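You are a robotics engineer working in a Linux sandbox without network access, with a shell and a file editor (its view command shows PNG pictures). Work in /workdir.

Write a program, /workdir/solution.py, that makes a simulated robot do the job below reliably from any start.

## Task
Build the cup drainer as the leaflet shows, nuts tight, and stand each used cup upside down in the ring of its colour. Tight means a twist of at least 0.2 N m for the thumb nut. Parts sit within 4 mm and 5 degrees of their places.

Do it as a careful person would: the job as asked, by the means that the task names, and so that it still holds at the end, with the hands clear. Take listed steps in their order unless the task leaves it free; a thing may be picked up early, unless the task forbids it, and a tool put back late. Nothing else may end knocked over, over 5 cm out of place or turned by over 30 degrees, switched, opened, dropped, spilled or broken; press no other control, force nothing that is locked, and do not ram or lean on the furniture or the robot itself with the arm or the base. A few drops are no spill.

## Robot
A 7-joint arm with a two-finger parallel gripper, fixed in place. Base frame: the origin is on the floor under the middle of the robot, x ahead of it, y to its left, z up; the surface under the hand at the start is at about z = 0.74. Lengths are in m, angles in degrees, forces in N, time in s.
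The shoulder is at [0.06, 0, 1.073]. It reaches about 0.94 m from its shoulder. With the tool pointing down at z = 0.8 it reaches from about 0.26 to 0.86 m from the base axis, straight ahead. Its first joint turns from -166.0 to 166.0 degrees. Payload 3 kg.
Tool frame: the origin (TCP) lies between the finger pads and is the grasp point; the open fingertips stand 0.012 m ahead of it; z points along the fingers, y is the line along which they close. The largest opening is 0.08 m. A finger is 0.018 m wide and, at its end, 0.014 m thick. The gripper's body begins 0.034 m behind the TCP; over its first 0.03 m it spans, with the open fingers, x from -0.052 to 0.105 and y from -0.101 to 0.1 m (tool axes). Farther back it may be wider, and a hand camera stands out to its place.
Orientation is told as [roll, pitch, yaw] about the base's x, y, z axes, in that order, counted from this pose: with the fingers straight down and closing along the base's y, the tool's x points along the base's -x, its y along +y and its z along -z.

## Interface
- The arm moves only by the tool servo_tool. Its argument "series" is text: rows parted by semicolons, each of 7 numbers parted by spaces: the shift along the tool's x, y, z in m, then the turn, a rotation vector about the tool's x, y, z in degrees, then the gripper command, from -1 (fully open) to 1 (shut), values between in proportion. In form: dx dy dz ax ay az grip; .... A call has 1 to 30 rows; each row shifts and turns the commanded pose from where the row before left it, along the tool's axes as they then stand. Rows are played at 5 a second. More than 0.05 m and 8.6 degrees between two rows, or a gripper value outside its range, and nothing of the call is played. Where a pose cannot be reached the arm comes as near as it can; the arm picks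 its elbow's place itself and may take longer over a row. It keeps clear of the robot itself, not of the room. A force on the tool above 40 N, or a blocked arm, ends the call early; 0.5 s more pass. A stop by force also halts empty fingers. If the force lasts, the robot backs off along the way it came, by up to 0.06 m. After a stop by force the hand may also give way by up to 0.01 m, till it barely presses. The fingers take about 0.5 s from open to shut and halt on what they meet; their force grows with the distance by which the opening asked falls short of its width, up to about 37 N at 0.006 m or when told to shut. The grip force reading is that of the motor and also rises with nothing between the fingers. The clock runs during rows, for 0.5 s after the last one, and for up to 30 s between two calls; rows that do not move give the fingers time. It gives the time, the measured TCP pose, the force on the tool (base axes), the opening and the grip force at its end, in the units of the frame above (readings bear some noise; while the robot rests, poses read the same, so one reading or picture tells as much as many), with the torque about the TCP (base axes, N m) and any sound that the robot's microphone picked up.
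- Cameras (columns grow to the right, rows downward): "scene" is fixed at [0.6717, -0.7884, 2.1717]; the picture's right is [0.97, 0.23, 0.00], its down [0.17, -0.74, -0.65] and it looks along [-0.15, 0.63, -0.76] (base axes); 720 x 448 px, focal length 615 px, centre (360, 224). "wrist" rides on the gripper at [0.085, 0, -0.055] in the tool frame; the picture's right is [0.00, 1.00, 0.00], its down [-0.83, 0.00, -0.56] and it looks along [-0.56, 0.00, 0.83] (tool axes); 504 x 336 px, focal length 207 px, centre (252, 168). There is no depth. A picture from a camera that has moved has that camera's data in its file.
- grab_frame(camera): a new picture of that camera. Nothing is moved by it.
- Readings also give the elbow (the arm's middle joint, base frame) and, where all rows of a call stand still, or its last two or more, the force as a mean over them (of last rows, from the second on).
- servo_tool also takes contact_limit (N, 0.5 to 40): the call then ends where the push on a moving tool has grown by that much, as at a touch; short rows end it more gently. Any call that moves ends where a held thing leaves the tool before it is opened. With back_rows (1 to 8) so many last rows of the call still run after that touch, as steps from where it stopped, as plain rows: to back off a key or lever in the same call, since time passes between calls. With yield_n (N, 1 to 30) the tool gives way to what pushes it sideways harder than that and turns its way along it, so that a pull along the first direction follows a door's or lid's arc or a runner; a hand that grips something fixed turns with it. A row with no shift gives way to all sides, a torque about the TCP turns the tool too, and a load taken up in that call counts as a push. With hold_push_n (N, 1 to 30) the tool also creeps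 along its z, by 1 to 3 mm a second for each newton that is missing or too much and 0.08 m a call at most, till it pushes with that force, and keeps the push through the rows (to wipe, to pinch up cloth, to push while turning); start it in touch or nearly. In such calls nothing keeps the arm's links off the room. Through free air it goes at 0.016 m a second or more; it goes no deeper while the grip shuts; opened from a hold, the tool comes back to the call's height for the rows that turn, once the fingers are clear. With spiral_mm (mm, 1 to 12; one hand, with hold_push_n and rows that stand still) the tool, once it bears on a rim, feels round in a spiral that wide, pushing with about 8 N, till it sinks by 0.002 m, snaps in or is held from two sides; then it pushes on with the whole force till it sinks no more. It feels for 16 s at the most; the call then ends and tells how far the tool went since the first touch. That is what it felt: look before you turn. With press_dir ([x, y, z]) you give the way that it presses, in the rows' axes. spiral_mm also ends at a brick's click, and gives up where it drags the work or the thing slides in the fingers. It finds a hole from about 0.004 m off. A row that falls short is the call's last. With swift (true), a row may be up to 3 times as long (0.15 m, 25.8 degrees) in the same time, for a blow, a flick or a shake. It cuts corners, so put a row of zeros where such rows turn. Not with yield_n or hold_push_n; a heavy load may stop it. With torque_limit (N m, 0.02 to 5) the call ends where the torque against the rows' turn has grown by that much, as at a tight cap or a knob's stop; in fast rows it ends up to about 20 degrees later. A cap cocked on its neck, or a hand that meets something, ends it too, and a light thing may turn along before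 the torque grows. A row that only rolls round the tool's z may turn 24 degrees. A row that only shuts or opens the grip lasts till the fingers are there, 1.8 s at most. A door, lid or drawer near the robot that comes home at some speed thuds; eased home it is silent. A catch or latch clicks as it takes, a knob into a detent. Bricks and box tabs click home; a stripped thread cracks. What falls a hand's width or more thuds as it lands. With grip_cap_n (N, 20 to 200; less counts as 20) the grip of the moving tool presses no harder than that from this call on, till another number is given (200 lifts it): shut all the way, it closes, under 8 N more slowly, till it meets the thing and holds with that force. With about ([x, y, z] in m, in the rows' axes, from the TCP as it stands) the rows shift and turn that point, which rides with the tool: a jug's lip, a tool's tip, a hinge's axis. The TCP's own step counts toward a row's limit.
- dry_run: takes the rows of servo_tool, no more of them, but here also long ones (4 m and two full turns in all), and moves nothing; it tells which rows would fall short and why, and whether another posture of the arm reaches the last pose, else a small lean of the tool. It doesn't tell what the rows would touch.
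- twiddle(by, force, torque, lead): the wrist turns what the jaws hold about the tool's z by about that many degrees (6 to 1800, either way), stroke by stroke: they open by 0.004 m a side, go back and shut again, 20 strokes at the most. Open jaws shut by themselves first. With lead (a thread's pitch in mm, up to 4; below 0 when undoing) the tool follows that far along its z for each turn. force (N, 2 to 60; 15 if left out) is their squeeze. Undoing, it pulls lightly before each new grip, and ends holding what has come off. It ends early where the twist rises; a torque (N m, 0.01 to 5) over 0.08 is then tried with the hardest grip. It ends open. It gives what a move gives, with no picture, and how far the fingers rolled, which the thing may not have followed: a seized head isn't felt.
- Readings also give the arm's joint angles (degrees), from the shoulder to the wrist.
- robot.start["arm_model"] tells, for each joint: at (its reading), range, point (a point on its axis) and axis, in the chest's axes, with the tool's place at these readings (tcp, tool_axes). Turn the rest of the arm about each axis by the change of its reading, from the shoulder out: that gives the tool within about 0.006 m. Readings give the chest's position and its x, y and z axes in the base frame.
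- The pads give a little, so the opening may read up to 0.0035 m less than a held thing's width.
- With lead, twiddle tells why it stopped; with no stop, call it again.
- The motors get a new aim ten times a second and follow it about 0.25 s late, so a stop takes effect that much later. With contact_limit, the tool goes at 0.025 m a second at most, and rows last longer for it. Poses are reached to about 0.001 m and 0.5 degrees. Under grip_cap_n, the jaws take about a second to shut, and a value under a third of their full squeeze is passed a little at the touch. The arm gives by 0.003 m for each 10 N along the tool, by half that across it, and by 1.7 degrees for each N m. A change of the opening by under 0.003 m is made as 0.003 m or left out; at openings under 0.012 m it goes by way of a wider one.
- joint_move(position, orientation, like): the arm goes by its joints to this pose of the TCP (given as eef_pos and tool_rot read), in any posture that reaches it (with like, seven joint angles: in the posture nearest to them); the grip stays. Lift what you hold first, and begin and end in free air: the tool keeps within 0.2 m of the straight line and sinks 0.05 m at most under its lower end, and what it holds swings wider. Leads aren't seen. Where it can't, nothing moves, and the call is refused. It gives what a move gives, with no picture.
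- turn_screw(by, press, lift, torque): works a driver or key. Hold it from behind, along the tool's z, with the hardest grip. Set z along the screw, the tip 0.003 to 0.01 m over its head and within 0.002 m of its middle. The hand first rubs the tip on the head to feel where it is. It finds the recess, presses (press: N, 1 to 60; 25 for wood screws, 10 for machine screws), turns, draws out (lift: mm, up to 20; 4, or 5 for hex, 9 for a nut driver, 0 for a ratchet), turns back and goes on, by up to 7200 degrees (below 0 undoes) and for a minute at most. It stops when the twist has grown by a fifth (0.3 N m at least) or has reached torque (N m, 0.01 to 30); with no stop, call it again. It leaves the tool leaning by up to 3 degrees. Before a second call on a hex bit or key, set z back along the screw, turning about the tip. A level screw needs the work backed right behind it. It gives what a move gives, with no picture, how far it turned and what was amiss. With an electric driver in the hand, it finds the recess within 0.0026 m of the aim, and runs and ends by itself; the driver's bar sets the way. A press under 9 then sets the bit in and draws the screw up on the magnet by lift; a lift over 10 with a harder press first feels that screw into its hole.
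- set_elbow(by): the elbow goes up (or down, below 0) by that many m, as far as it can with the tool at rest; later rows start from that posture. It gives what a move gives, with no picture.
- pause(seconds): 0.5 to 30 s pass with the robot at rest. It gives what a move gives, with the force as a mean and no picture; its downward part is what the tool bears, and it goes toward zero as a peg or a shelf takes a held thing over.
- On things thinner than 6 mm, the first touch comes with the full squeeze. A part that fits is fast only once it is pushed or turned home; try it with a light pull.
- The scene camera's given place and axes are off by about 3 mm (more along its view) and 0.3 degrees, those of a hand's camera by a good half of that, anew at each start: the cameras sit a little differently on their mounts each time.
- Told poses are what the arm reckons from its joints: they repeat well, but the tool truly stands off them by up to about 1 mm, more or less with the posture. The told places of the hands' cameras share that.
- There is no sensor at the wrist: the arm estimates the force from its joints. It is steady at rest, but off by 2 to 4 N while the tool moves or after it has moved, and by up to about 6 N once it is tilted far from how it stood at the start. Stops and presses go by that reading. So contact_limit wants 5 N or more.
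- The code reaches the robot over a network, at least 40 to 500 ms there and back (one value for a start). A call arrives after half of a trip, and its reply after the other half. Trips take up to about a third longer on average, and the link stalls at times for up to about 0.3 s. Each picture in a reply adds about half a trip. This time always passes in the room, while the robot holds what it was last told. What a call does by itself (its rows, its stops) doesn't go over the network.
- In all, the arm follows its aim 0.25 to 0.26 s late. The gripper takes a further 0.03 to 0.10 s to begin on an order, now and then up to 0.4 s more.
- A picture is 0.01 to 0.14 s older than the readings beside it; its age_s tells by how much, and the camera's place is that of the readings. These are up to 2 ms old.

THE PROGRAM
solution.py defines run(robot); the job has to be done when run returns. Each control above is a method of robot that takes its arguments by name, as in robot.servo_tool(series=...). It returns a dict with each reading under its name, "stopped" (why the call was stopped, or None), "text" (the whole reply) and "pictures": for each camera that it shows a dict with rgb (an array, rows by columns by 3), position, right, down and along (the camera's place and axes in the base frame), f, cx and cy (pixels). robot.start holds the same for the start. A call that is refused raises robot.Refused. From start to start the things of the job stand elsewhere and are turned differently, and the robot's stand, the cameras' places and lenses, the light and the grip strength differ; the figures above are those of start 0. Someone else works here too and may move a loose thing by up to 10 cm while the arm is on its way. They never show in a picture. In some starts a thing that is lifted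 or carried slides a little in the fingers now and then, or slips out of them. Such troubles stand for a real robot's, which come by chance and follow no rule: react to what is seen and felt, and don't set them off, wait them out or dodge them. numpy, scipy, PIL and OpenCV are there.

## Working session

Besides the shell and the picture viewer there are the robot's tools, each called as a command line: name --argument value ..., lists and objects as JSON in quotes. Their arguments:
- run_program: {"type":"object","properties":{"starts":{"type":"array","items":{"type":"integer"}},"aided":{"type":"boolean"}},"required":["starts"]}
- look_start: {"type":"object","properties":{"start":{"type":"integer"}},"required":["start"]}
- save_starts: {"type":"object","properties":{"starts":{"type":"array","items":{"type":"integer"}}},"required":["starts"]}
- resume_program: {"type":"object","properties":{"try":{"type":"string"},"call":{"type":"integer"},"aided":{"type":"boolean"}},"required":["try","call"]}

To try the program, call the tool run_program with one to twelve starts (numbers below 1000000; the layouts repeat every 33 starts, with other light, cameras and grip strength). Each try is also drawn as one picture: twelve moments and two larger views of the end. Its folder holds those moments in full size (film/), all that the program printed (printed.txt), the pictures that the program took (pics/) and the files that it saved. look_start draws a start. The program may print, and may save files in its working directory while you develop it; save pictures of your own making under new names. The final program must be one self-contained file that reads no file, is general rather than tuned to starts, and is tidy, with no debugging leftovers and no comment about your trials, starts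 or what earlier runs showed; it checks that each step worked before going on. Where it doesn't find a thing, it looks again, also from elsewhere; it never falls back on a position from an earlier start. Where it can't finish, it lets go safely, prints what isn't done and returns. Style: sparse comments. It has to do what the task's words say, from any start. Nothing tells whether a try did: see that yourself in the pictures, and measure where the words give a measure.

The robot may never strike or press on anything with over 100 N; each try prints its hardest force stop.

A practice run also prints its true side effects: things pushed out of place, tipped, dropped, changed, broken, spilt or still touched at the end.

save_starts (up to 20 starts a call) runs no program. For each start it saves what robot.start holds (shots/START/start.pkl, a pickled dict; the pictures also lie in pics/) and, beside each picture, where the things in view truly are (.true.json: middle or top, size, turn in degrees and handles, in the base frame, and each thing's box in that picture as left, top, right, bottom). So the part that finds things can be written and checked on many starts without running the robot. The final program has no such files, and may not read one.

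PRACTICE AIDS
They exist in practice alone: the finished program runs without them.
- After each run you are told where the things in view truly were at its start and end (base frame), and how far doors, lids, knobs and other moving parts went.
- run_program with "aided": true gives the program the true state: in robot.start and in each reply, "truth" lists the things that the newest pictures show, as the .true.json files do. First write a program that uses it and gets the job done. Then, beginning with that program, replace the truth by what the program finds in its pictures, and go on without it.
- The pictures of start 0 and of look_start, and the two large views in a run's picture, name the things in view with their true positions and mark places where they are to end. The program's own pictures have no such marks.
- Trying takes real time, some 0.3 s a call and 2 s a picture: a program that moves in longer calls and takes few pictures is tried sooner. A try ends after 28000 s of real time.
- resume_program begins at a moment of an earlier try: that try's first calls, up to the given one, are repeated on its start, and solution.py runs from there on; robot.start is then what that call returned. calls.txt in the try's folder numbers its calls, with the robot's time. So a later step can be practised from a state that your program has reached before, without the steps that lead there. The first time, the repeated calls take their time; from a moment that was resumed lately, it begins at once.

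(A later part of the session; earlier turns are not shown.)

```bash
cd /workdir; cat src/a_head.py src/a2_things.py src/b_arm.py src/c_view.py
```

```text
"""Builds the cup drainer of the leaflet and stands the used cups upside down in its rings."""
from copy import copy
from dataclasses import dataclass, replace
from functools import cache, cached_property

import cv2
import numpy as np
from scipy.ndimage import map_coordinates
from scipy.optimize import least_squares
from scipy.spatial.transform import Rotation

X, Y, UP = np.eye(3)
FINGERS_DOWN = np.diag([-1.0, 1.0, -1.0])
CAMERA_AT = np.array([0.085, 0.0, -0.055])
CAMERA_LOOK = np.array([-0.562, 0.0, 0.827])
TABLE = 0.740
BASE_TOP = 0.760


class Trouble(Exception):
    """A step went wrong; it may work when tried again."""


def norm(v):
    return np.linalg.norm(v, axis=-1)


def unit(v):
    return v / (norm(v)[..., None] + 1e-12)


def dot(a, b):
    return np.sum(a * b, axis=-1)


def turn(axis, degrees):
    return Rotation.from_rotvec(unit(axis) * np.radians(degrees)[..., None]).as_matrix()


def angle(a, b):
    return np.degrees(np.arccos(np.clip(dot(unit(a), unit(b)), -1, 1)))


def heading(degrees):
    a = np.radians(degrees)
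    return np.stack([np.cos(a), np.sin(a), 0 * a], -1)


def bearing(v):
    return np.degrees(np.arctan2(v[..., 1], v[..., 0]))


def tool(yaw, tilt=0.0):
    """Tool axes; the camera points against the yaw, and a positive tilt lowers it."""
    return turn(UP, yaw) @ turn(Y, -np.asarray(tilt)) @ FINGERS_DOWN


def grid(*values):
    return [g.ravel() for g in np.meshgrid(*values, indexing="ij")]


# ---------------------------------------------------------------- the kit

ROD_X, ROD_TOP = 0.142, 0.893
PLATE_ON_TABLE, PLATE_ON_SPACERS = 0.782, 0.877
RING_X = {"orange": -0.082, "teal": 0.0, "green": 0.082}
LEAFLET_SLOPE = np.array([0.0, np.sin(np.radians(28)), np.cos(np.radians(28))])


@dataclass(frozen=True)
class Kind:
    """A sort of thing; the round ones are cones about their local z, centred on the origin."""
    name: str
    colour: str = ""
    height: float = 0.0
    foot: float = 0.0
    top: float = 0.0
    lip: float = 0.0
    collar: float = 0.0
    bevel: float = 0.0

    def radius(self, z):
        return self.foot + (self.top - self.foot) * np.clip(z / self.height + 0.5, 0, 1)

    def depth(self, rise):
        """How far the lowest point lies under the centre when the axis has this upward part."""
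        side, end = np.sqrt(np.maximum(0, 1 - rise ** 2)), self.height / 2
        return np.max([self.foot * side + end * rise, (self.top + self.lip) * side - end * rise,
                       0.6 * self.foot * side + (end + self.collar) * rise], 0)

    @property
    def lying_rise(self):
        return np.sin(np.arctan2(self.top + self.lip - self.foot, self.height))


BASE, HOPPER, LEAFLET, PEG_BOARD = Kind("base"), Kind("hopper"), Kind("leaflet"), Kind("peg board")
BEAKER = Kind("beaker", "grey", 0.070, 0.0241, 0.029)
SPACER = Kind("spacer", "black", 0.075, 0.0099, 0.0099)
NUT = Kind("nut", "black", 0.011, 0.0138, 0.0138, collar=0.004)
CUPS = [Kind(f"{colour} cup", colour, 0.080, 0.0218, 0.0331, lip=0.0026, bevel=0.0007) for colour in RING_X]


def axes_about(axis):
    """Axes with the given z and a level y."""
    level = np.cross(UP, axis)
    y = unit(np.where(norm(level)[..., None] < 1e-6, Y, level))
    return np.stack([np.cross(y, axis), y, axis], -1)


@dataclass
class Thing:
    """A thing's pose, or a batch of poses. The origins of base and hopper lie in their top faces."""
    kind: Kind
    centre: np.ndarray
    axes: np.ndarray

    @property
    def axis(self):
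        return self.axes[..., 2]

    @property
    def tilt(self):
        return angle(self.axis, UP)

    def __getitem__(self, index):
        return Thing(self.kind, self.centre[index], self.axes[index])

    def point(self, local):
        return self.centre + np.asarray(local, float) @ self.axes.T

    def local(self, points):
        return (points - self.centre) @ self.axes

    def seen_from(self, p, R):
        return Thing(self.kind, (self.centre - p) @ R, R.T @ self.axes)

    def carried_by(self, p, R):
        return Thing(self.kind, p + R @ self.centre, R @ self.axes)

    def shifted(self, by):
        return replace(self, centre=self.centre + by)

    def flipped(self):
        return replace(self, axes=self.axes * [-1, 1, -1])

    def solids(self):
        kind = self.kind

        def box(centre, half, axes=np.eye(3)):
            return Solid(self.point(centre), self.axes @ axes, np.array(half))

        def post(x, y, z0, z1, radius, taper=0.0):
            return Solid(self.point([x, y, (z0 + z1) / 2]), self.axes, np.array([radius, radius, (z1 - z0) / 2]), taper)

        if kind is BASE:
            return [box([0, 0, -0.01], [0.165, 0.05, 0.01]), post(0, 0, 0, 0.006, 0.0305),
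                    *(post(x, 0, 0, ROD_TOP - BASE_TOP, 0.004) for x in (-ROD_X, ROD_X))]
        if kind is HOPPER:
            return [box([0, 0, -0.021], [0.16, 0.025, 0.021]), box([0, 0, -0.015], [0.124, 0.042, 0.015]),
                    *(post(x, 0, 0, 0.008, 0.041) for x in RING_X.values())]
        if kind is PEG_BOARD:
            return [box([0, 0, 0.005], [0.095, 0.025, 0.005]), *(post(x, 0, 0, 0.026, 0.004) for x in (0.025, 0.075))]
        if kind is LEAFLET:
            back = np.cross(LEAFLET_SLOPE, X)
            return [box(0.145 * LEAFLET_SLOPE + 0.04 * back, [0.212, 0.04, 0.16], np.array([X, back, LEAFLET_SLOPE]).T)]
        wide = kind.top + kind.lip
        return [post(0, 0, -kind.height / 2, kind.height / 2, (kind.foot + wide) / 2, (wide - kind.foot) / kind.height)]

    def balls(self):
        """Rows of centre and radius that roughly fill the thing."""
        kind = self.kind
        if kind is HOPPER:
            points, radius = patch(np.linspace(-0.142, 0.142, 13), [-0.02, 0.02], -0.02), 0.024
        else:
            radius = min(0.007, kind.height / 2)
            heights = np.linspace(-1, 1, int(kind.height / 0.02) + 2) * (kind.height / 2 - radius)
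            points = np.vstack([circle(z * UP, kind.radius(z) + kind.lip - radius, int(kind.top / 0.003) + 2) for z in heights])
        return balls_at(self.point(points), radius)


@dataclass
class Solid:
    """A box or, with a taper, a cone about its local z."""
    centre: np.ndarray
    axes: np.ndarray
    half: np.ndarray
    taper: float = None

    def distance(self, points):
        local = (points - self.centre) @ self.axes
        if self.taper is None:
            gap = np.abs(local) - self.half
        else:
            radius = self.half[0] + self.taper * np.clip(local[..., 2], -self.half[2], self.half[2])
            gap = np.stack([norm(local[..., :2]) - radius, np.abs(local[..., 2]) - self.half[2]], -1)
        return norm(np.maximum(gap, 0)) + np.minimum(gap.max(-1), 0)

    @cached_property
    def extent(self):
        return np.abs(self.axes) @ (self.half + np.array([1, 1, 0]) * (self.taper or 0) * self.half[2])


def gaps(balls, solids, far=0.05):
    """The distance of each ball from the nearest solid, up to far."""
    points, radii = balls[..., :3].reshape(-1, 3), balls[..., 3].ravel()
    result = np.full(len(points), far)
    low, high = (points - far - radii[:, None]).T.copy(), (points + far + radii[:, None]).T.copy()
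    for solid in solids:
        near = np.arange(len(points))
        for k in (2, 0, 1):
            near = near[(low[k, near] < solid.centre[k] + solid.extent[k]) & (high[k, near] > solid.centre[k] - solid.extent[k])]
        result[near] = np.minimum(result[near], solid.distance(points[near]) - radii[near])
    return result.reshape(balls.shape[:-1])


def balls_at(points, radius):
    return np.concatenate([points, np.full((*points.shape[:-1], 1), radius)], -1)


def hidden(points, eye, solids):
    """Which of the points lie within a solid, behind it or nearly so."""
    rays = eye - points[..., None, :]
    steps = np.minimum(np.geomspace(0.004, 0.4, 42)[:, None], norm(rays)[..., None])
    probes = np.concatenate([points[..., None, :] + steps * unit(rays), np.minimum(0.05 * steps, 0.004)], -1)
    return gaps(probes, solids, 0.001).min(-1) < 0


def patch(xs, ys, z):
    x, y = grid(xs, ys)
    return np.stack([x, y, 0 * x + z], 1)


def circle(centre, radius, n=24):
    return np.asarray(centre) + radius * heading(np.arange(n) * 360 / n)


# ---------------------------------------------------------------- the arm

class Chain:
    """Forward and inverse kinematics for batches of postures."""

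    def __init__(self, start):
        model = start["arm_model"]
        chest, axes = np.array(start["chest position"]), np.array(start["chest axes"])
        self.at = np.array(model["at"])
        self.points = chest + np.array(model["point"]) @ axes
        self.axes = unit(np.array(model["axis"]) @ axes)
        self.tcp = chest + np.array(model["tcp"]) @ axes
        self.tool = (np.array(model["tool_axes"]) @ axes).T
        self.low, self.high = (np.array(model["range"]) + [7, -7]).T
        self.low[3], self.high[3] = 33, self.high[3] + 4

    def forward(self, q):
        R, t = np.tile(np.eye(3), (len(q), 1, 1)), np.zeros((len(q), 3))
        points, axes = [], []
        for point, axis, change in zip(self.points, self.axes, (q - self.at).T):
            points.append(R @ point + t)
            axes.append(R @ axis)
            R = R @ turn(axis, change)
            t = points[-1] - R @ point
        return R @ self.tcp + t, R @ self.tool, np.stack(points, 1), np.stack(axes, 1)

    def first_guess(self, p, R):
        wrist = p - 0.2 * R[:, :, 2] - self.points[0]
        q = np.tile([0.0, 15, 0, 105, 0, 60, 0], (len(p), 1))
        q[:, 0] = bearing(wrist)
        twist = Rotation.from_matrix(self.forward(q)[1].transpose(0, 2, 1) @ R).as_quat()
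        middle = (self.low[6] + self.high[6]) / 2
        q[:, 6] = (2 * np.degrees(np.arctan2(twist[:, 2], twist[:, 3])) - middle + 180) % 360 - 180 + middle
        return q

    def solve(self, p, R, seed=None):
        """Postures for the poses, and which of them get there."""
        postures = np.clip(self.first_guess(p, R), self.low, self.high) if seed is None else seed.copy()
        low, high = np.minimum(postures, self.low), np.maximum(postures, self.high)
        left = np.arange(len(p))
        for step in range(36):
            q = postures[left]
            at, axes_now, points, axes = self.forward(q)
            twist = Rotation.from_matrix(R[left] @ axes_now.transpose(0, 2, 1)).as_rotvec()
            error = np.hstack([p[left] - at, 0.25 * twist])
            J = np.concatenate([np.cross(axes, at[:, None] - points), 0.25 * axes], 2)
            J = J * np.where((q <= low[left]) | (q >= high[left]), 0.2, 1.0)[..., None]
            pull = np.radians(-q) * [0, 0, 0.2, 0, 0.03, 0, 0] * (seed is None and step < 12)
            rest = error - np.einsum("nj,njk->nk", pull, J)
            weights = np.linalg.solve(J.transpose(0, 2, 1) @ J + 3e-4 * np.eye(6), rest[..., None])
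            change = np.degrees((J @ weights)[..., 0] + pull)
            change *= np.minimum(1, 25 / (np.abs(change).max(1, keepdims=True) + 1e-9))
            postures[left] = np.clip(q + change, low[left], high[left])
            left = left[(norm(error) > 3e-4) | (seed is None and step < 12)]
            if not len(left):
                break
        return postures, ~np.isin(np.arange(len(p)), left)

    def strain(self, q):
        """Grows near the joints' limits, with a swung elbow and with a straight wrist."""
        room = np.minimum(q - self.low - 5 * np.eye(7)[3], self.high - q)
        return np.exp(-room / 12).sum(1) + (q[:, 2] / 45) ** 2 + np.abs(q[:, 4]) / 200 + np.exp(-np.maximum(q[:, 5], 0) / 10)


class Arm:
    """The robot's controls, with the commanded pose kept track of."""

    def __init__(self, robot):
        self.robot = robot
        self.chain = Chain(robot.start)
        self.read(robot.start)
        self.aim, self.aim_R = self.p, self.R
        self.grip = -1.0

    def read(self, reply):
        self.reply = reply
        self.p = np.array(reply["eef_pos"])
        self.R = Rotation.from_euler("xyz", reply["tool_rot"], degrees=True).as_matrix() @ FINGERS_DOWN
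        self.q = np.array(reply["joint angles"])
        self.width = reply["grip_width"]
        self.squeeze = reply["gripper_force"]
        return reply.get("stopped")

    def play(self, rows, **options):
        for i in range(0, len(rows), 30):
            series = "; ".join(" ".join(f"{v:.5f}" for v in (*row, self.grip)) for row in rows[i:i + 30])
            stopped = self.read(self.robot.servo_tool(series=series, **options))
            if stopped:
                return stopped
        return None

    def rows(self, ps, Rs, step=0.025, turn_step=7.0):
        """Rows that lead from the commanded pose straight through each of the given ones."""
        rows = []
        for p0, R0, p1, R1 in zip([self.aim, *ps], [self.aim_R, *Rs], ps, Rs):
            twist = Rotation.from_matrix(R0.T @ R1).as_rotvec(degrees=True)
            n = int(max(1, np.ceil(norm(p1 - p0) / step), np.ceil(norm(twist) / turn_step)))
            rows += [[*((p1 - p0) / n @ R0 @ turn(twist, norm(twist) * i / n)), *twist / n] for i in range(n)]
        return rows

    def line(self, p, R=None, step=0.025, turn_step=7.0, **options):
        """Moves straight to a pose; returns why it was stopped, if it was."""
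        R = self.aim_R if R is None else R
        stopped = self.play(self.rows([p], [R], step, turn_step), **options)
        shift = p - self.aim
        if not stopped:
            self.aim, self.aim_R = p, R
        elif "row's line" in stopped and np.allclose(R, self.aim_R):
            self.aim = self.aim + shift * np.clip(dot(self.p - self.aim, shift) / (dot(shift, shift) + 1e-12), 0, 1)
        else:
            self.aim, self.aim_R = self.p, self.R
        return stopped

    def swing(self, ps, Rs, q):
        """Goes by the joints to the last pose, in the given posture, or else by rows through all poses."""
        rpy = Rotation.from_matrix(Rs[-1] @ FINGERS_DOWN).as_euler("xyz", degrees=True)
        try:
            stopped = self.read(self.robot.joint_move(position=ps[-1].tolist(), orientation=rpy.tolist(), like=q.tolist()))
        except self.robot.Refused:
            stopped = self.play(self.rows(ps, Rs))
        self.aim, self.aim_R = (self.p, self.R) if stopped else (ps[-1], Rs[-1])
        return stopped

    def feel_down(self):
        """Presses down and feels round till the held thing sinks."""
        self.play([[0] * 6] * 5, hold_push_n=8, spiral_mm=4, press_dir=(-UP @ self.aim_R).tolist())
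        self.aim = self.p

    def twiddle(self, **options):
        stopped = self.read(self.robot.twiddle(**options))
        self.aim, self.aim_R = self.p, self.R
        return stopped

    def jaws(self, width, **options):
        self.grip = float(np.clip(1 - width / 0.04, -1, 1))
        return self.play([[0] * 6], **options)

    def shut(self):
        self.jaws(0, grip_cap_n=200)
        self.wait()

    def wait(self, rows=2):
        return self.play([[0] * 6] * rows)


# ---------------------------------------------------------------- pictures

def ramp(x, zero, one):
    return np.clip((x - zero) / (one - zero), 0, 1)


def colour_maps(rgb):
    """How well each pixel fits each material, with the table's green as the reference."""
    light = np.log(cv2.GaussianBlur(rgb, (0, 0), 0.6) + 4)
    chroma = light[..., [0, 2]] - light[..., [1]]
    green, level = np.array([-0.19, -0.2]), np.log(140)
    for reach in (0.16, 0.12, 0.08):
        near = norm(chroma[::3, ::3] - green) < reach
        if near.mean() > 0.02:
            green, level = np.median(chroma[::3, ::3][near], 0), np.median(light[::3, ::3, 1][near])
    red, blue = np.moveaxis(chroma - green - [0.17, 0.16], -1, 0)
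    bright, tint = light.max(2) - level, np.hypot(red, blue)
    maps = {
        "table": ramp(np.hypot(red + 0.17, blue + 0.16), 0.13, 0.07) * ramp(bright, -1.0, -0.7),
        "black": ramp(bright, -0.35, -0.65) * ramp(tint, 0.36, 0.2)
        * np.maximum(ramp(red + blue, -0.3, -0.16), ramp(bright, -0.8, -1.1)),
        "grey": ramp(tint, 0.15, 0.07) * ramp(bright, -0.85, -0.55),
        "white": ramp(tint, 0.2, 0.1) * ramp(bright, -0.25, 0.1),
        "wood": ramp(red, 0.04, 0.12) * ramp(red, 0.62, 0.45) * ramp(blue, -0.1, -0.2) * ramp(bright, -0.8, -0.5),
        "red": ramp(red, 0.4, 0.6) * ramp(blue + 0.2 * red, -0.05, 0.05),
        "orange": ramp(red, 0.3, 0.55) * ramp(blue + 0.2 * red, 0, -0.12),
        "teal": ramp(red - blue, -0.12, -0.35) * ramp(red, -0.15, -0.3),
        "green": ramp(blue - red, -0.08, -0.22) * ramp(blue, -0.22, -0.36) * ramp(red, 0.05, -0.08),
    }
    return {name: m.astype(np.float32) for name, m in maps.items()}


class View:
    """A picture with its camera; mount is the correction of the camera's told pose."""

    def __init__(self, picture, mount):
        rgb = np.asarray(picture["rgb"], np.float32)
        self.rgb = cv2.GaussianBlur(rgb, (0, 0), 0.7)
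        self.f, self.middle = picture["f"], np.array([picture["cx"], picture["cy"]]) - 0.5
        self.told_at = np.array(picture["position"])
        left, _, right = np.linalg.svd(np.array([picture[k] for k in ("right", "down", "along")]).T)
        self.told_axes = left @ right
        self.mount = mount
        self.scale = np.ones(2)
        self.open = np.zeros(self.rgb.shape[:2], np.float32)
        self.open[2:-2, 2:-2] = 1
        self.maps = colour_maps(rgb)

    @property
    def at(self):
        return self.told_at + self.told_axes @ self.mount[:3]

    @property
    def axes(self):
        return self.told_axes @ Rotation.from_rotvec(self.mount[3:]).as_matrix()

    def pixels(self, points):
        local = (points - self.at) @ self.axes
        depth = local[..., 2:]
        return np.where(depth > 0.01, self.middle + self.f * self.scale * local[..., :2] / np.maximum(depth, 0.01), -1e4)

    @staticmethod
    def sample(image, pixels):
        return map_coordinates(image, [pixels[..., 1], pixels[..., 0]], order=1)

    def colour(self, name, points):
        return self.sample(self.maps[name], self.pixels(points))

    def without(self, colour, things):
        """The view with the colour blotted out where these round things account for it."""
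        view = copy(self)
        view.maps = {**self.maps, colour: self.maps[colour].copy()}
        for thing in things:
            pixels = self.pixels(outline(thing, self.at, 8)[0])
            if np.abs(pixels).max() < 2000:
                cv2.fillConvexPoly(view.maps[colour], cv2.convexHull(np.rint(pixels).astype(np.int32)), 0)
        return view


class HandView(View):
    """The hand camera's picture, placed by the tool's pose and with the fingers left out."""

    def __init__(self, picture, mount, p, R, width):
        super().__init__(picture, mount)
        self.told_at = p + R @ CAMERA_AT
        for side in (-1, 1):
            for spans in (([-0.011, 0.011], [-0.001, 0.016], [0.012, -0.008]), ([-0.013, 0.013], [0.004, 0.03], [-0.006, -0.05])):
                x, y, z = grid(*spans)
                corners = self.pixels(p + np.stack([x, side * (y + width / 2), z], 1) @ R.T)
                cv2.fillConvexPoly(self.open, cv2.convexHull(np.rint(corners).astype(np.int32)), 0)
        self.maps = {name: m * self.open for name, m in self.maps.items()}

    def narrowed(self, share):
        """The view as it applies to a thing that the fingers squeeze to this share of its width."""
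        view = copy(self)
        view.scale = np.array([min(share, 1), 1])
        return view
```

```bash
cd /workdir; cat src/d_find.py src/e_world.py
```

```text
# ---------------------------------------------------------------- finding flat things by their colour patterns

def border(half_x, half_y, z):
    return np.vstack([patch(np.linspace(-half_x, half_x, 11), [-half_y, half_y], z),
                      patch([-half_x, half_x], np.linspace(-half_y, half_y, 7)[1:-1], z)])


def on_leaflet(xs, heights):
    x, s = grid(xs, heights)
    return x[:, None] * X + s[:, None] * LEAFLET_SLOPE


# Rows of colour, weight and the local points at which the colour is looked for.
PATTERNS = {
    BASE: [("wood", 0.5, border(0.158, 0.043, 0)), ("wood", -0.7, border(0.175, 0.06, -0.01)),
           ("wood", 0.5, patch([-0.12, -0.08, -0.045, 0.045, 0.08, 0.12], [-0.012, 0.012], 0)),
           ("white", 0.5, circle(0.006 * UP, 0.028, 12)), ("wood", -0.3, circle(0.006 * UP, 0.028, 12))],
    HOPPER: [*((colour, 0.4, circle([x, 0, 0.007], 0.039, 16)) for colour, x in RING_X.items()),
             ("grey", 0.3, patch([-0.154, -0.13, 0.13, 0.154], [-0.018, 0.018], 0)),
             ("grey", 0.3, np.vstack([circle([x, 0, 0], 0.024, 6) for x in RING_X.values()]))],
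    PEG_BOARD: [("wood", 1.0, border(0.09, 0.02, 0.01)), ("wood", -1.0, border(0.102, 0.032, 0.005))],
    LEAFLET: [("white", 0.5, on_leaflet(np.linspace(-0.2, 0.2, 15), [0.007])),
              ("white", -0.5, patch(np.linspace(-0.2, 0.2, 15), [-0.007], 0)),
              ("white", 0.5, on_leaflet([-0.204, 0.204], np.linspace(0.01, 0.1, 4))),
              ("white", -0.5, on_leaflet([-0.218, 0.218], np.linspace(0.01, 0.1, 4))),
              ("table", -1.0, on_leaflet(np.linspace(-0.2, 0.2, 5), [0.03, 0.1, 0.2]))],
}


def flat(kind, poses):
    """Level things from rows of x, y, z and yaw."""
    return Thing(kind, poses[..., :3], turn(UP, poses[..., 3]))


def pattern_match(things, view):
    """The pattern's points, each one's share, and what each adds to the fit."""
    rows = PATTERNS[things.kind]
    total = sum(max(weight, 0) for _, weight, _ in rows)
    points = [local @ np.swapaxes(things.axes, -1, -2) + things.centre[..., None, :] for _, _, local in rows]
    weights = np.concatenate([np.full(len(local), weight / len(local) / total) for _, weight, local in rows])
    colours = np.concatenate([view.colour(row[0], at) for row, at in zip(rows, points)], -1)
    return np.concatenate(points, -2), np.maximum(weights, 0), weights * colours


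def best_flat(kind, views, points, yaws):
    """The pose about the given points that fits the kind's pattern best."""
    if not len(points):
        return None
    index, yaw = grid(np.arange(len(points)), yaws)
    poses = np.column_stack([points[index], yaw])
    offsets = [0, -1, 1, -2, 2]
    steps = np.stack(grid(offsets, offsets, [0], offsets), 1) * [0.006, 0.006, 0, 2.5]
    for scale in (1, 0.6, 0.35, 0.2, 0):
        scores = sum(pattern_match(flat(kind, poses), view)[2].sum(-1) for view in views)
        best = poses[np.argmax(scores)]
        poses = best + scale * steps
    return flat(kind, best)


def showing(colour, views, z, share):
    """Points at a height, within the arm's range, whose surroundings show the colour."""
    cells = np.arange(-1.15, 1.15, 0.012)
    points = patch(cells, cells, z)
    seen = [cv2.blur(view.colour(colour, points).reshape(len(cells), -1), (5, 5)).ravel() for view in views]
    return points[(np.sort(seen, 0)[-2:].mean(0) > share) & (np.abs(norm(points[:, :2]) - 0.66) < 0.48)]


# ---------------------------------------------------------------- finding round things by their outlines

def outline(things, eye, n):
    """Points and tangents on the foot's arc, the top's arc and the two sides, and each point's share."""
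    kind, axis, centre = things.kind, things.axis[..., None, :], things.centre[..., None, :]
    along = dot(eye - centre, axis)
    aside = eye - centre - along[..., None] * axis
    front = unit(aside)
    across = np.cross(axis, front)
    taper = (kind.top - kind.foot) / kind.height
    graze = np.arccos(np.clip((kind.radius(0) + taper * along) / (norm(aside) + 1e-9), -1, 1))
    t = (np.arange(n) + 0.5) / n * 2 - 1
    points, tangents, shares = [], [], []
    for end, radius in ((-1, kind.foot), (1, kind.top + kind.lip)):
        facing = end * along > kind.height / 2
        span = np.where(facing, np.pi - graze, graze)
        a = (np.pi * facing + span * t)[..., None]
        radial = np.cos(a) * front + np.sin(a) * across
        points.append(centre + end * (kind.height / 2 - kind.bevel) * axis + (radius - kind.bevel) * radial)
        tangents.append(np.cos(a) * across - np.sin(a) * front)
        shares.append(2 * span * radius + 0 * t)
    for side in (-1, 1):
        radial = np.cos(graze)[..., None] * front + side * np.sin(graze)[..., None] * across
        z = 0.45 * kind.height * t[:, None]
        points.append(centre + z * axis + (kind.radius(z) - kind.bevel) * radial)
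        tangents.append(unit(axis + taper * radial) + 0 * z)
        shares.append(kind.height * np.sin(graze) * norm(aside) / norm(eye - centre) + 0 * t)
    points, tangents, shares = np.concatenate(points, -2), np.concatenate(tangents, -2), np.concatenate(shares, -1)
    normals = unit(np.cross(tangents, points - eye))
    outward = np.sign(dot(normals, points - centre))[..., None]
    return points + kind.bevel * outward * normals, outward * tangents, shares / shares.sum(-1, keepdims=True)


def outline_match(things, view, slack=0.0):
    """The outline's points, each one's share, and what each adds by the colour just inside and not outside."""
    kind = things.kind
    points, tangents, shares = outline(things, view.at, 6)
    rays = points - view.at
    step = np.maximum(1.8 * norm(rays) / view.f, slack)[..., None]
    outward = unit(np.cross(tangents, rays))
    inside = view.colour(kind.colour, points - (step + 2 * kind.lip) * outward)
    if kind.lip:
        inside[..., 6:12] = np.maximum(inside[..., 6:12], 0.8 * view.colour("white", (points - step * outward)[..., 6:12, :]))
    return points, shares, shares * (inside - view.colour(kind.colour, points + step * outward))


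def match(things, view, slack=0.0):
    return pattern_match(things, view) if things.kind in PATTERNS else outline_match(things, view, slack)


def evidence(thing, views, solids, slack=0.0):
    """How well the views bear the pose out, from 0 to 1, and how many views' worth of the thing they show."""
    fit = shown = 0.0
    for view in views:
        points, shares, fits = match(thing, view, slack)
        visible = view.sample(view.open, view.pixels(points)) * ~hidden(points, view.at, solids)
        fit, shown = fit + max(0, dot(fits, visible)), shown + dot(shares, visible)
    return fit / (shown + 0.05), shown


def stances(rises):
    """Axes that stand upright, upside down, or lie all round with each of these upward parts."""
    lying = [np.sqrt(1 - rise ** 2) * heading(np.arange(0, 360, 20.0)) + rise * UP for rise in rises]
    return axes_about(np.vstack([UP, -UP, *lying]))


def trial_axes(kind):
    axes = stances([kind.lying_rise] + [0.7] * (kind is SPACER) + [-0.45] * (kind in CUPS))
    return axes[axes[..., 2] @ [0.01, 0.001, 1] > 0] if kind.foot == kind.top else axes


def blob(kind, view, points):
    """How much a patch of the kind's colour and size stands out at the points."""
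    pixels, per_metre = view.pixels(points)[:, None], (view.f / norm(points - view.at))[:, None, None]
    inner, outer = (view.sample(view.maps[kind.colour], pixels + per_metre * circle(0 * UP, radius, n)[:, :2]).mean(1)
                    for radius, n in ((0.5 * min(kind.foot, kind.height), 4), (1.2 * np.hypot(kind.top, kind.height / 2), 8)))
    return inner * (1 - 0.9 * outer)


def round_candidates(kind, views, points, count=4):
    """Well separated poses about the given centres whose outlines fit the colour best."""
    cover = sum(blob(kind, view, points) for view in views)
    order = np.argsort(-cover)[:800]
    points = points[order[cover[order] > 0.4]]
    axes = trial_axes(kind)
    which, turned = grid(np.arange(len(points)), np.arange(len(axes)))
    things = Thing(kind, points[which], axes[turned])
    things = things[things.centre[:, 2] - kind.depth(things.axis[:, 2]) > TABLE - 0.006]
    if not len(things.centre):
        return []
    scores = sum(np.maximum(0, outline_match(things, view, 0.3 * kind.foot)[2].sum(-1)) for view in views)
    scores *= np.where(things.tilt < 1, 1.2, 1.0)
    found = []
    while len(found) < count and scores.max() > 0.3:
        found.append(things[np.argmax(scores)])
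        scores[(norm(things.centre - found[-1].centre) < 0.025) & (angle(things.axis, found[-1].axis) < 40)] = 0
    return found


# ---------------------------------------------------------------- fitting poses to colours and edges

SCATTER = np.vstack([np.zeros(6), np.random.default_rng(0).normal(size=(400, 6))])


def freedom_of(shift, twist):
    return np.concatenate([np.broadcast_to(shift, 3), np.radians(np.broadcast_to(twist, 3))])


def changed(thing, change, frame):
    """The thing shifted along and turned about the frame's axes."""
    return Thing(thing.kind, thing.centre + change[..., :3] @ frame.T,
                 Rotation.from_rotvec(change[..., 3:] @ frame.T).as_matrix() @ thing.axes)


def align(thing, views, shift, twist, frame=np.eye(3)):
    """Searches about a pose for the one whose colours fit best."""
    for scale in (1, 0.7, 0.45, 0.3, 0.2):
        things = changed(thing, scale * SCATTER * freedom_of(shift, twist), frame)
        scores = np.mean([match(things, view, 0.4 * scale * np.max(shift))[2].sum(-1) for view in views], 0)
        thing = things[np.argmax(scores - 0.01 * scale * norm(SCATTER))]
    return thing


def wall_edge(x, radius, height, side, eye, n=30):
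    """The outline of a ring's outer (side 1) or inner (-1) wall: its foot where it faces the eye, else its top."""
    points = circle(x * X, radius, n)
    outward = side * unit(points - x * X)
    return points + height * UP * (dot(outward, eye - points) < 0)[:, None], np.cross(outward, UP)


def straight_edge(a, b, n):
    a, b = np.array(a), np.array(b)
    return a + np.linspace(0.06, 0.94, n)[:, None] * (b - a), np.tile(unit(b - a), (n, 1))


def edges(thing, eye):
    """Rows of the colour inside an edge (if it is known), its points and its tangents."""
    kind = thing.kind
    if kind is BASE:
        corners = patch([-0.165, 0.165], [-0.05, 0.05], 0)[[0, 1, 3, 2, 0]]
        local = [(None, *straight_edge(a, b, n)) for a, b, n in zip(corners, corners[1:], (10, 26, 10, 26))]
        local += [("white", *wall_edge(0, radius, 0.006, side, thing.local(eye))) for radius, side in ((0.0305, 1), (0.02525, -1))]
        for x in (-ROD_X, ROD_X):
            rod = Thing(Kind("rod", "", 0.05, 0.004, 0.004), np.array([x, 0, ROD_TOP - BASE_TOP - 0.026]), np.eye(3))
            local.append((None, *(a[16:] for a in outline(rod, thing.local(eye), 8)[:2])))
    elif kind is HOPPER:
        local = [(colour, *wall_edge(x, radius, 0.008, side, thing.local(eye)))
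                 for colour, x in RING_X.items() for radius, side in ((0.04085, 1), (0.0373, -1))]
        for s in (-1, 1):
            local += [(None, *wall_edge(s * ROD_X, 0.00485, 0, -1, eye, 12)),
                      (None, *straight_edge([-0.124, s * 0.042, 0], [0.124, s * 0.042, 0], 16)),
                      (None, *straight_edge([s * 0.16, -0.025, 0], [s * 0.16, 0.025, 0], 10)),
                      *((None, *straight_edge([s * 0.126, y, 0], [s * 0.16, y, 0], 6)) for y in (-0.025, 0.025))]
    else:
        points, tangents, shares = outline(thing, eye, 16)
        colours = [kind.colour, "white" if kind.lip else kind.colour, kind.colour, kind.colour]
        return [(colour, points[i:i + 16], tangents[i:i + 16])
                for colour, i in zip(colours, range(0, 64, 16)) if shares[i] > 0.004]
    return [(colour, thing.point(points), tangents @ thing.axes.T) for colour, points, tangents in local]


def trace_edge(view, colour, points, tangents, reach):
    """The pixels of the strongest edges across the expected ones, with their normals and weights."""
    pixels = view.pixels(points)
    normals = unit(view.pixels(points + 1e-4 * tangents) - pixels)[:, ::-1] * [1, -1]
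    offsets = np.arange(-reach - 0.5, reach + 0.6, 0.25)
    probes = pixels[:, None] + offsets[:, None] * normals[:, None]
    profile = cv2.remap(view.rgb, probes.astype(np.float32), None, cv2.INTER_CUBIC)
    strength = norm(profile[:, 4:] - profile[:, :-4])
    probes, offsets = probes[:, 2:-2], offsets[2:-2]
    merit = 1 - 0.3 * (offsets / reach) ** 2 + 0 * strength
    if colour:
        inner, outer = (view.sample(view.maps[colour], probes + d * normals[:, None]) for d in (-1.7, 1.7))
        merit = merit * (0.15 + np.clip(inner - outer, 0, 0.6))
    rows, best = np.arange(len(points)), np.argmax(strength * merit, 1)
    near = np.abs(np.arange(len(offsets)) - best[:, None]) <= 3
    peak = near * np.maximum(strength - 0.75 * strength[rows, best, None], 0) + 1e-9 * near
    found = pixels + (peak @ offsets / peak.sum(1))[:, None] * normals
    weights = ramp(strength[rows, best], 4, 12) * ramp(merit[rows, best], 0.1, 0.4)
    return found, normals, weights * (view.sample(view.open, found) > 0.99) * (np.abs(offsets[best]) < reach)


def trace(thing, view, solids, reach):
    """The thing's edge points, the pixels found for them with normals and weights, and which are in sight."""
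    parts = [(points, *trace_edge(view, colour, points, tangents, reach)) for colour, points, tangents in edges(thing, view.at)]
    points, found, normals, weights = map(np.concatenate, zip(*parts))
    visible = (view.sample(view.open, view.pixels(points)) > 0.99) & ~hidden(points, view.at, solids)
    return points, found, normals, weights * visible, visible


def agreement(thing, views, solids):
    """The share of the thing's visible edges that the views show where the pose has them."""
    hits = count = 0.0
    for view in views:
        points, found, normals, weights, visible = trace(thing, view, solids, 4)
        slack = 0.7 + 0.0006 * view.f / norm(points - view.at)
        hits += dot(np.sqrt(weights), np.exp(-(dot(view.pixels(points) - found, normals) / slack) ** 2 / 2))
        count += visible.sum()
    return hits / (count + 3)


def refine(thing, views, solids, shift, twist, frame=np.eye(3), reaches=(5, 2.5, 1.5, 1.5), mounts=()):
    """Fits a pose to the edges. shift and twist are its freedom along and about the frame's axes;
    the given camera mounts are corrected too, and a round thing's outline may seem swollen by blur."""
    freedom, mount_freedom = freedom_of(shift, twist), freedom_of(0.002, 0.23)
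    swell = 0 if thing.kind in PATTERNS else 0.8

    def moved(x):
        for i, mount in enumerate(mounts, 1):
            mount[:] = x[6 * i:6 * i + 6] * mount_freedom
        return changed(thing, x[:6] * freedom, frame)

    def misfit(x):
        now = moved(x)
        errors = np.concatenate([weights * (dot(view.pixels(now.point(local)) - found, normals) + swell * x[-1]) / 0.5
                                 for view, local, found, normals, weights in traces])
        return np.concatenate([0.5 * np.sign(errors) * np.sqrt(np.log1p(errors ** 2)), x])

    x = np.concatenate([np.zeros(6), *(mount / mount_freedom for mount in mounts), [0]])
    for reach in reaches:
        now, traces = moved(x), []
        for view in views:
            points, found, normals, weights, _ = trace(now, view, solids, reach)
            traces.append((view, now.local(points), found, normals, weights))
        x = least_squares(misfit, x, max_nfev=12, xtol=1e-3, ftol=1e-3).x
    return moved(x)


# ---------------------------------------------------------------- what is known of the table

PARTS = {"hopper": HOPPER, **{kind.name: kind for kind in CUPS}, "beaker": BEAKER,
         "first spacer": SPACER, "second spacer": SPACER, "first nut": NUT, "second nut": NUT}
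SEEN, GLIMPSED, FOUND = 0.4, 0.48, 0.58


def upright_if_nearly(thing):
    """A small fitted tilt is taken for noise."""
    pole = UP * np.sign(thing.axis[2])
    if angle(thing.axis, pole) > {NUT: 11, HOPPER: 1.5}.get(thing.kind, 4):
        return thing
    return replace(thing, axes=alignment(thing.axis, pole) @ thing.axes)


def alignment(a, b):
    return turn(np.cross(a, b), angle(a, b))


class World:
    """The poses of the things, by name, and the table's extent in the axes of the drainer's base."""

    def __init__(self):
        self.things = {}
        self.table = None
        self.mailer = np.zeros((0, 3))

    @property
    def base(self):
        return self.things["base"]

    def solids(self, *without):
        solids = [solid for name, thing in self.things.items() if name not in without for solid in thing.solids()]
        if self.table is not None:
            solids.append(Solid(self.base.point([0, self.table[1, 1] + 0.5, 0]), self.base.axes, np.array([2, 0.5, 2])))
        return solids

    def inside(self, points):
        """How far within the table's edges the points lie."""
        local = self.base.local(points)[..., :2]
        return np.minimum(local - self.table[0], self.table[1] - local).min(-1)

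    def exposure(self, points):
        """How easily a thing would roll off the table from the points."""
        local = self.base.local(points)[..., :2]
        return (np.exp((self.table[0] - local) / 0.12) + np.exp((local - self.table[1]) / 0.12)).sum(-1)

    def evidence(self, name, views, thing=None, slack=0.0):
        return evidence(thing or self.things[name], views, self.solids(name), slack)

    def find_base(self, views, mounts=()):
        base = best_flat(BASE, views, showing("wood", views, BASE_TOP, 0.2), np.arange(0, 180, 6.0))
        if base is None or evidence(base, views, [])[0] < SEEN:
            return False
        if dot(base.axes[:, 1], base.centre) < 0:
            base.axes = base.axes * [-1, -1, 1]
        self.things["base"] = refine(base, views, [], [0.005, 0.005, 0.0003], [0.05, 0.05, 2], mounts=mounts)
        return True

    def find_surroundings(self, views):
        base, xs, ys = self.base, np.arange(-1.0, 1.0, 0.01), np.arange(-0.5, 0.8, 0.01)
        cells = patch(xs, ys, TABLE - BASE_TOP)

        def area(colour):
            seen = np.max([view.colour(colour, base.point(cells)) for view in views if isinstance(view, HandView)], 0) > 0.6
            return cells[cv2.morphologyEx(seen.reshape(len(xs), -1).astype(np.uint8), cv2.MORPH_OPEN, np.ones((4, 4))).ravel() > 0]

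        self.table = np.percentile(area("table")[:, :2], [0.3, 99.7], 0)
        self.mailer = base.point(area("red"))
        points = showing("wood", views, TABLE + 0.01, 0.4)
        points = points[(gaps(balls_at(points, 0.01), base.solids()) > 0) & (self.inside(points) > 0)]
        board = best_flat(PEG_BOARD, views, points - 0.01 * UP, np.arange(0, 180, 8.0))
        if board and evidence(board, views, [])[0] > 0.3:
            board.axes = board.axes * ([1, 1, 1] if dot(board.axes[:, 0], board.centre) > 0 else [-1, -1, 1])
            self.things["peg board"] = board
        points = base.point(patch(np.arange(-0.9, 0.9, 0.02), np.arange(0.08, 0.4, 0.012), TABLE - BASE_TOP))
        for name in ("first leaflet", "second leaflet"):
            self.things[name] = best_flat(LEAFLET, views, points, bearing(base.axes[:, 0]) + np.arange(-24, 25, 4.0))
            points = points[norm(points - self.things[name].centre) > 0.38]

    def fit(self, name, views, thing=None):
        """The pose close to the given or known one that fits the views best."""
        thing, solids = thing or self.things[name], self.solids(name)
        twist = 2 if thing.kind is HOPPER else 6
        return upright_if_nearly(refine(thing, views, solids, [0.005, 0.005, 0.002], [twist, twist, 8]))

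    def merit(self, name, views, thing):
        return (self.evidence(name, views, thing)[0] + 2 * agreement(thing, views, self.solids(name))) / 3

    def refit(self, name, views, thing=None):
        """Like fit, for a pose that may be a finger's width off."""
        thing = thing or self.things[name]
        twist = [2, 2, 4] if thing.kind is HOPPER else [8, 8, 12]
        near, far = (self.fit(name, views, start) for start in (thing, align(thing, views, [0.009, 0.009, 0.002], twist)))
        return far if self.merit(name, views, far) > self.merit(name, views, near) + 0.1 else near

    def confirm(self, name, views, expected):
        """Notes the expected pose, slightly corrected, and tells whether the views bear it out."""
        kept = refine(expected, views, self.solids(name), [0.0007, 0.0007, 0.0003], [0.2, 0.2, 2], reaches=(2.5, 1.5))
        self.things[name] = kept
        return self.merit(name, views, kept) > max(SEEN, self.merit(name, views, self.refit(name, views, expected)) - 0.15)

    def floor(self, name, point):
        """The height of the surface under a point."""
        heights = np.arange(point[2], TABLE, -0.0005)
        under = gaps(balls_at(point * [1, 1, 0] + heights[:, None] * UP, 0), self.solids(name)) < 0
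        return heights[under][0] if under.any() else TABLE

    def hole_height(self, name, view):
        """How far from the nut's middle, towards the camera, its dark hole seems to lie."""
        heights, nut = np.arange(0.001, 0.014, 0.0004), self.fit(name, [view])
        points = nut.point(circle(0 * UP, 0.0012, 8) + np.sign(nut.local(view.at)[2]) * heights[:, None, None] * UP)
        shade = view.sample(view.rgb.sum(2), view.pixels(points)).mean(1)
        return np.average(heights, weights=ramp(shade, (shade.min() + np.percentile(shade, 75)) / 2 + 1e-6, shade.min()))

    def with_collar(self, name, views):
        """The nut with its collar on the right side: told by its outline if it is on edge, else by its hole."""
        nut = self.things[name]
        if abs(nut.axis[2]) < 0.8:
            rest, collar = [view.without("black", [nut]) for view in views], circle(-(NUT.height / 2 + 0.003) * UP, 0.006, 12)
            return max((nut, nut.flipped()), key=lambda way: sum(view.colour("black", way.point(collar)).sum() for view in rest))
        if not 40 < angle(views[-1].at - nut.centre, np.sign(nut.axis[2]) * nut.axis) < 70:
            return nut
        collar_up = self.hole_height(name, views[-1]) > (NUT.height + NUT.collar) / 2
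        return nut.flipped() if collar_up == (nut.axis[2] > 0) else nut

    def sighted(self, name, view):
        """Where base or hopper seem to be in this one view, which shares the arm's error at this posture."""
        return refine(self.things[name], [view], self.solids(name), [0.001, 0.001, 0.0004], [0.01, 0.01, 0.15], reaches=(3, 2, 1.5))

    def fit_in_hand(self, name, view, p, R):
        """The held thing's pose; that it has slid or pivoted between the pads needs good evidence."""
        thing = self.things[name]
        starts = [thing] + [align(thing, [view], [0.004, 0.0003, 0.004], [1, pivot, 1], R) for pivot in (1, 12)]

        def worth(pose):
            merit = self.merit(name, [view], pose)
            change = 0.1 + 10 * norm(pose.centre - thing.centre) + 0.012 * angle(pose.axis, thing.axis)
            spine = pose.seen_from(p, R).point(np.linspace(-0.5, 0.5, 9)[:, None] * pose.kind.height * UP)
            pinched = (np.abs(spine[:, ::2]) < [0.012, 0.016]).all(1).any()
            return merit if pose is thing else (merit - change) * (merit > GLIMPSED and pinched)

        return max([thing] + [refine(start, [view], [], [0.002, 0.001, 0.002], [1.5, 3, 1.5], R) for start in starts], key=worth)

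    def with_side_tilt(self, name, view, cup, p, R):
        """The pose of a held cup, which may hang askew between the pads and whose outline looks a little too far off."""
        starts = [cup.seen_from(p, R).carried_by(p, R @ turn(X, tilt)) for tilt in (-3, 0, 3)]
        fits = [refine(start, [view], [], [0.001, 0.0005, 0.001], [2, 1, 1], R) for start in starts]
        return max(fits, key=lambda fit: self.merit(name, [view], fit)).shifted(0.0008 * R[:, 0])

    def find(self, name, views, near=None, least=FOUND):
        """Searches the table, or the surroundings of a point; the pose is noted if the thing is found."""
        kind, solids = PARTS[name], self.solids(name)
        bulky = [solid for solid in solids if solid.half[0] > 0.005]
        if kind is HOPPER:
            guesses = [best_flat(HOPPER, views, showing("teal", views, z + 0.007, 0.05) - 0.007 * UP, np.arange(0, 360, 8.0))
                       for z in (PLATE_ON_TABLE, PLATE_ON_TABLE + 0.02, PLATE_ON_SPACERS, PLATE_ON_SPACERS + 0.05)]
        else:
            alike = [thing for other, thing in self.things.items() if other != name and thing.kind.colour == kind.colour]
            rest = [view.without(kind.colour, alike) for view in views]
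            guesses = round_candidates(kind, rest, self.possible_centres(kind, rest, solids, bulky, near))
        best = 0.0
        for guess in filter(None, guesses + [self.things.get(name)]):
            thing = self.refit(name, views, guess)
            fit, shown = self.merit(name, views, thing), evidence(thing, views, solids)[1]
            score = (fit - 0.3) * shown * (1.1 if thing.tilt < 1 else 1.0)
            if fit > least and shown > 0.9 and score > best and gaps(balls_at(thing.centre, 0), bulky) > 0:
                best, self.things[name] = score, thing
        return best > 0

    def possible_centres(self, kind, views, solids, bulky, near):
        """Points of the kind's colour that lie a little above the table or a solid."""
        step, least = min(0.01, 0.55 * kind.foot), min(kind.foot, kind.height / 2)
        low, high = self.table if near is None else self.base.local(near)[:2] + [[-0.14], [0.14]]
        level = self.base.point(patch(np.arange(low[0], high[0], step), np.arange(low[1], high[1], step), 0))
        level = level[(norm(level[:, :2]) < 1.1) & (self.inside(level) > -0.01)]
        points = np.vstack([level + (z - BASE_TOP) * UP for z in np.arange(TABLE + least, 0.93, step)])
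        points = points[sum(view.colour(kind.colour, points) for view in views) > 0.7]
        beneath = balls_at(points - kind.height / 2 * UP, 0)
        borne = np.minimum(gaps(beneath, solids), beneath[:, 2] - TABLE) < 0.012
        return points[borne & (gaps(balls_at(points, 0.6 * least), bulky) > 0)]
```

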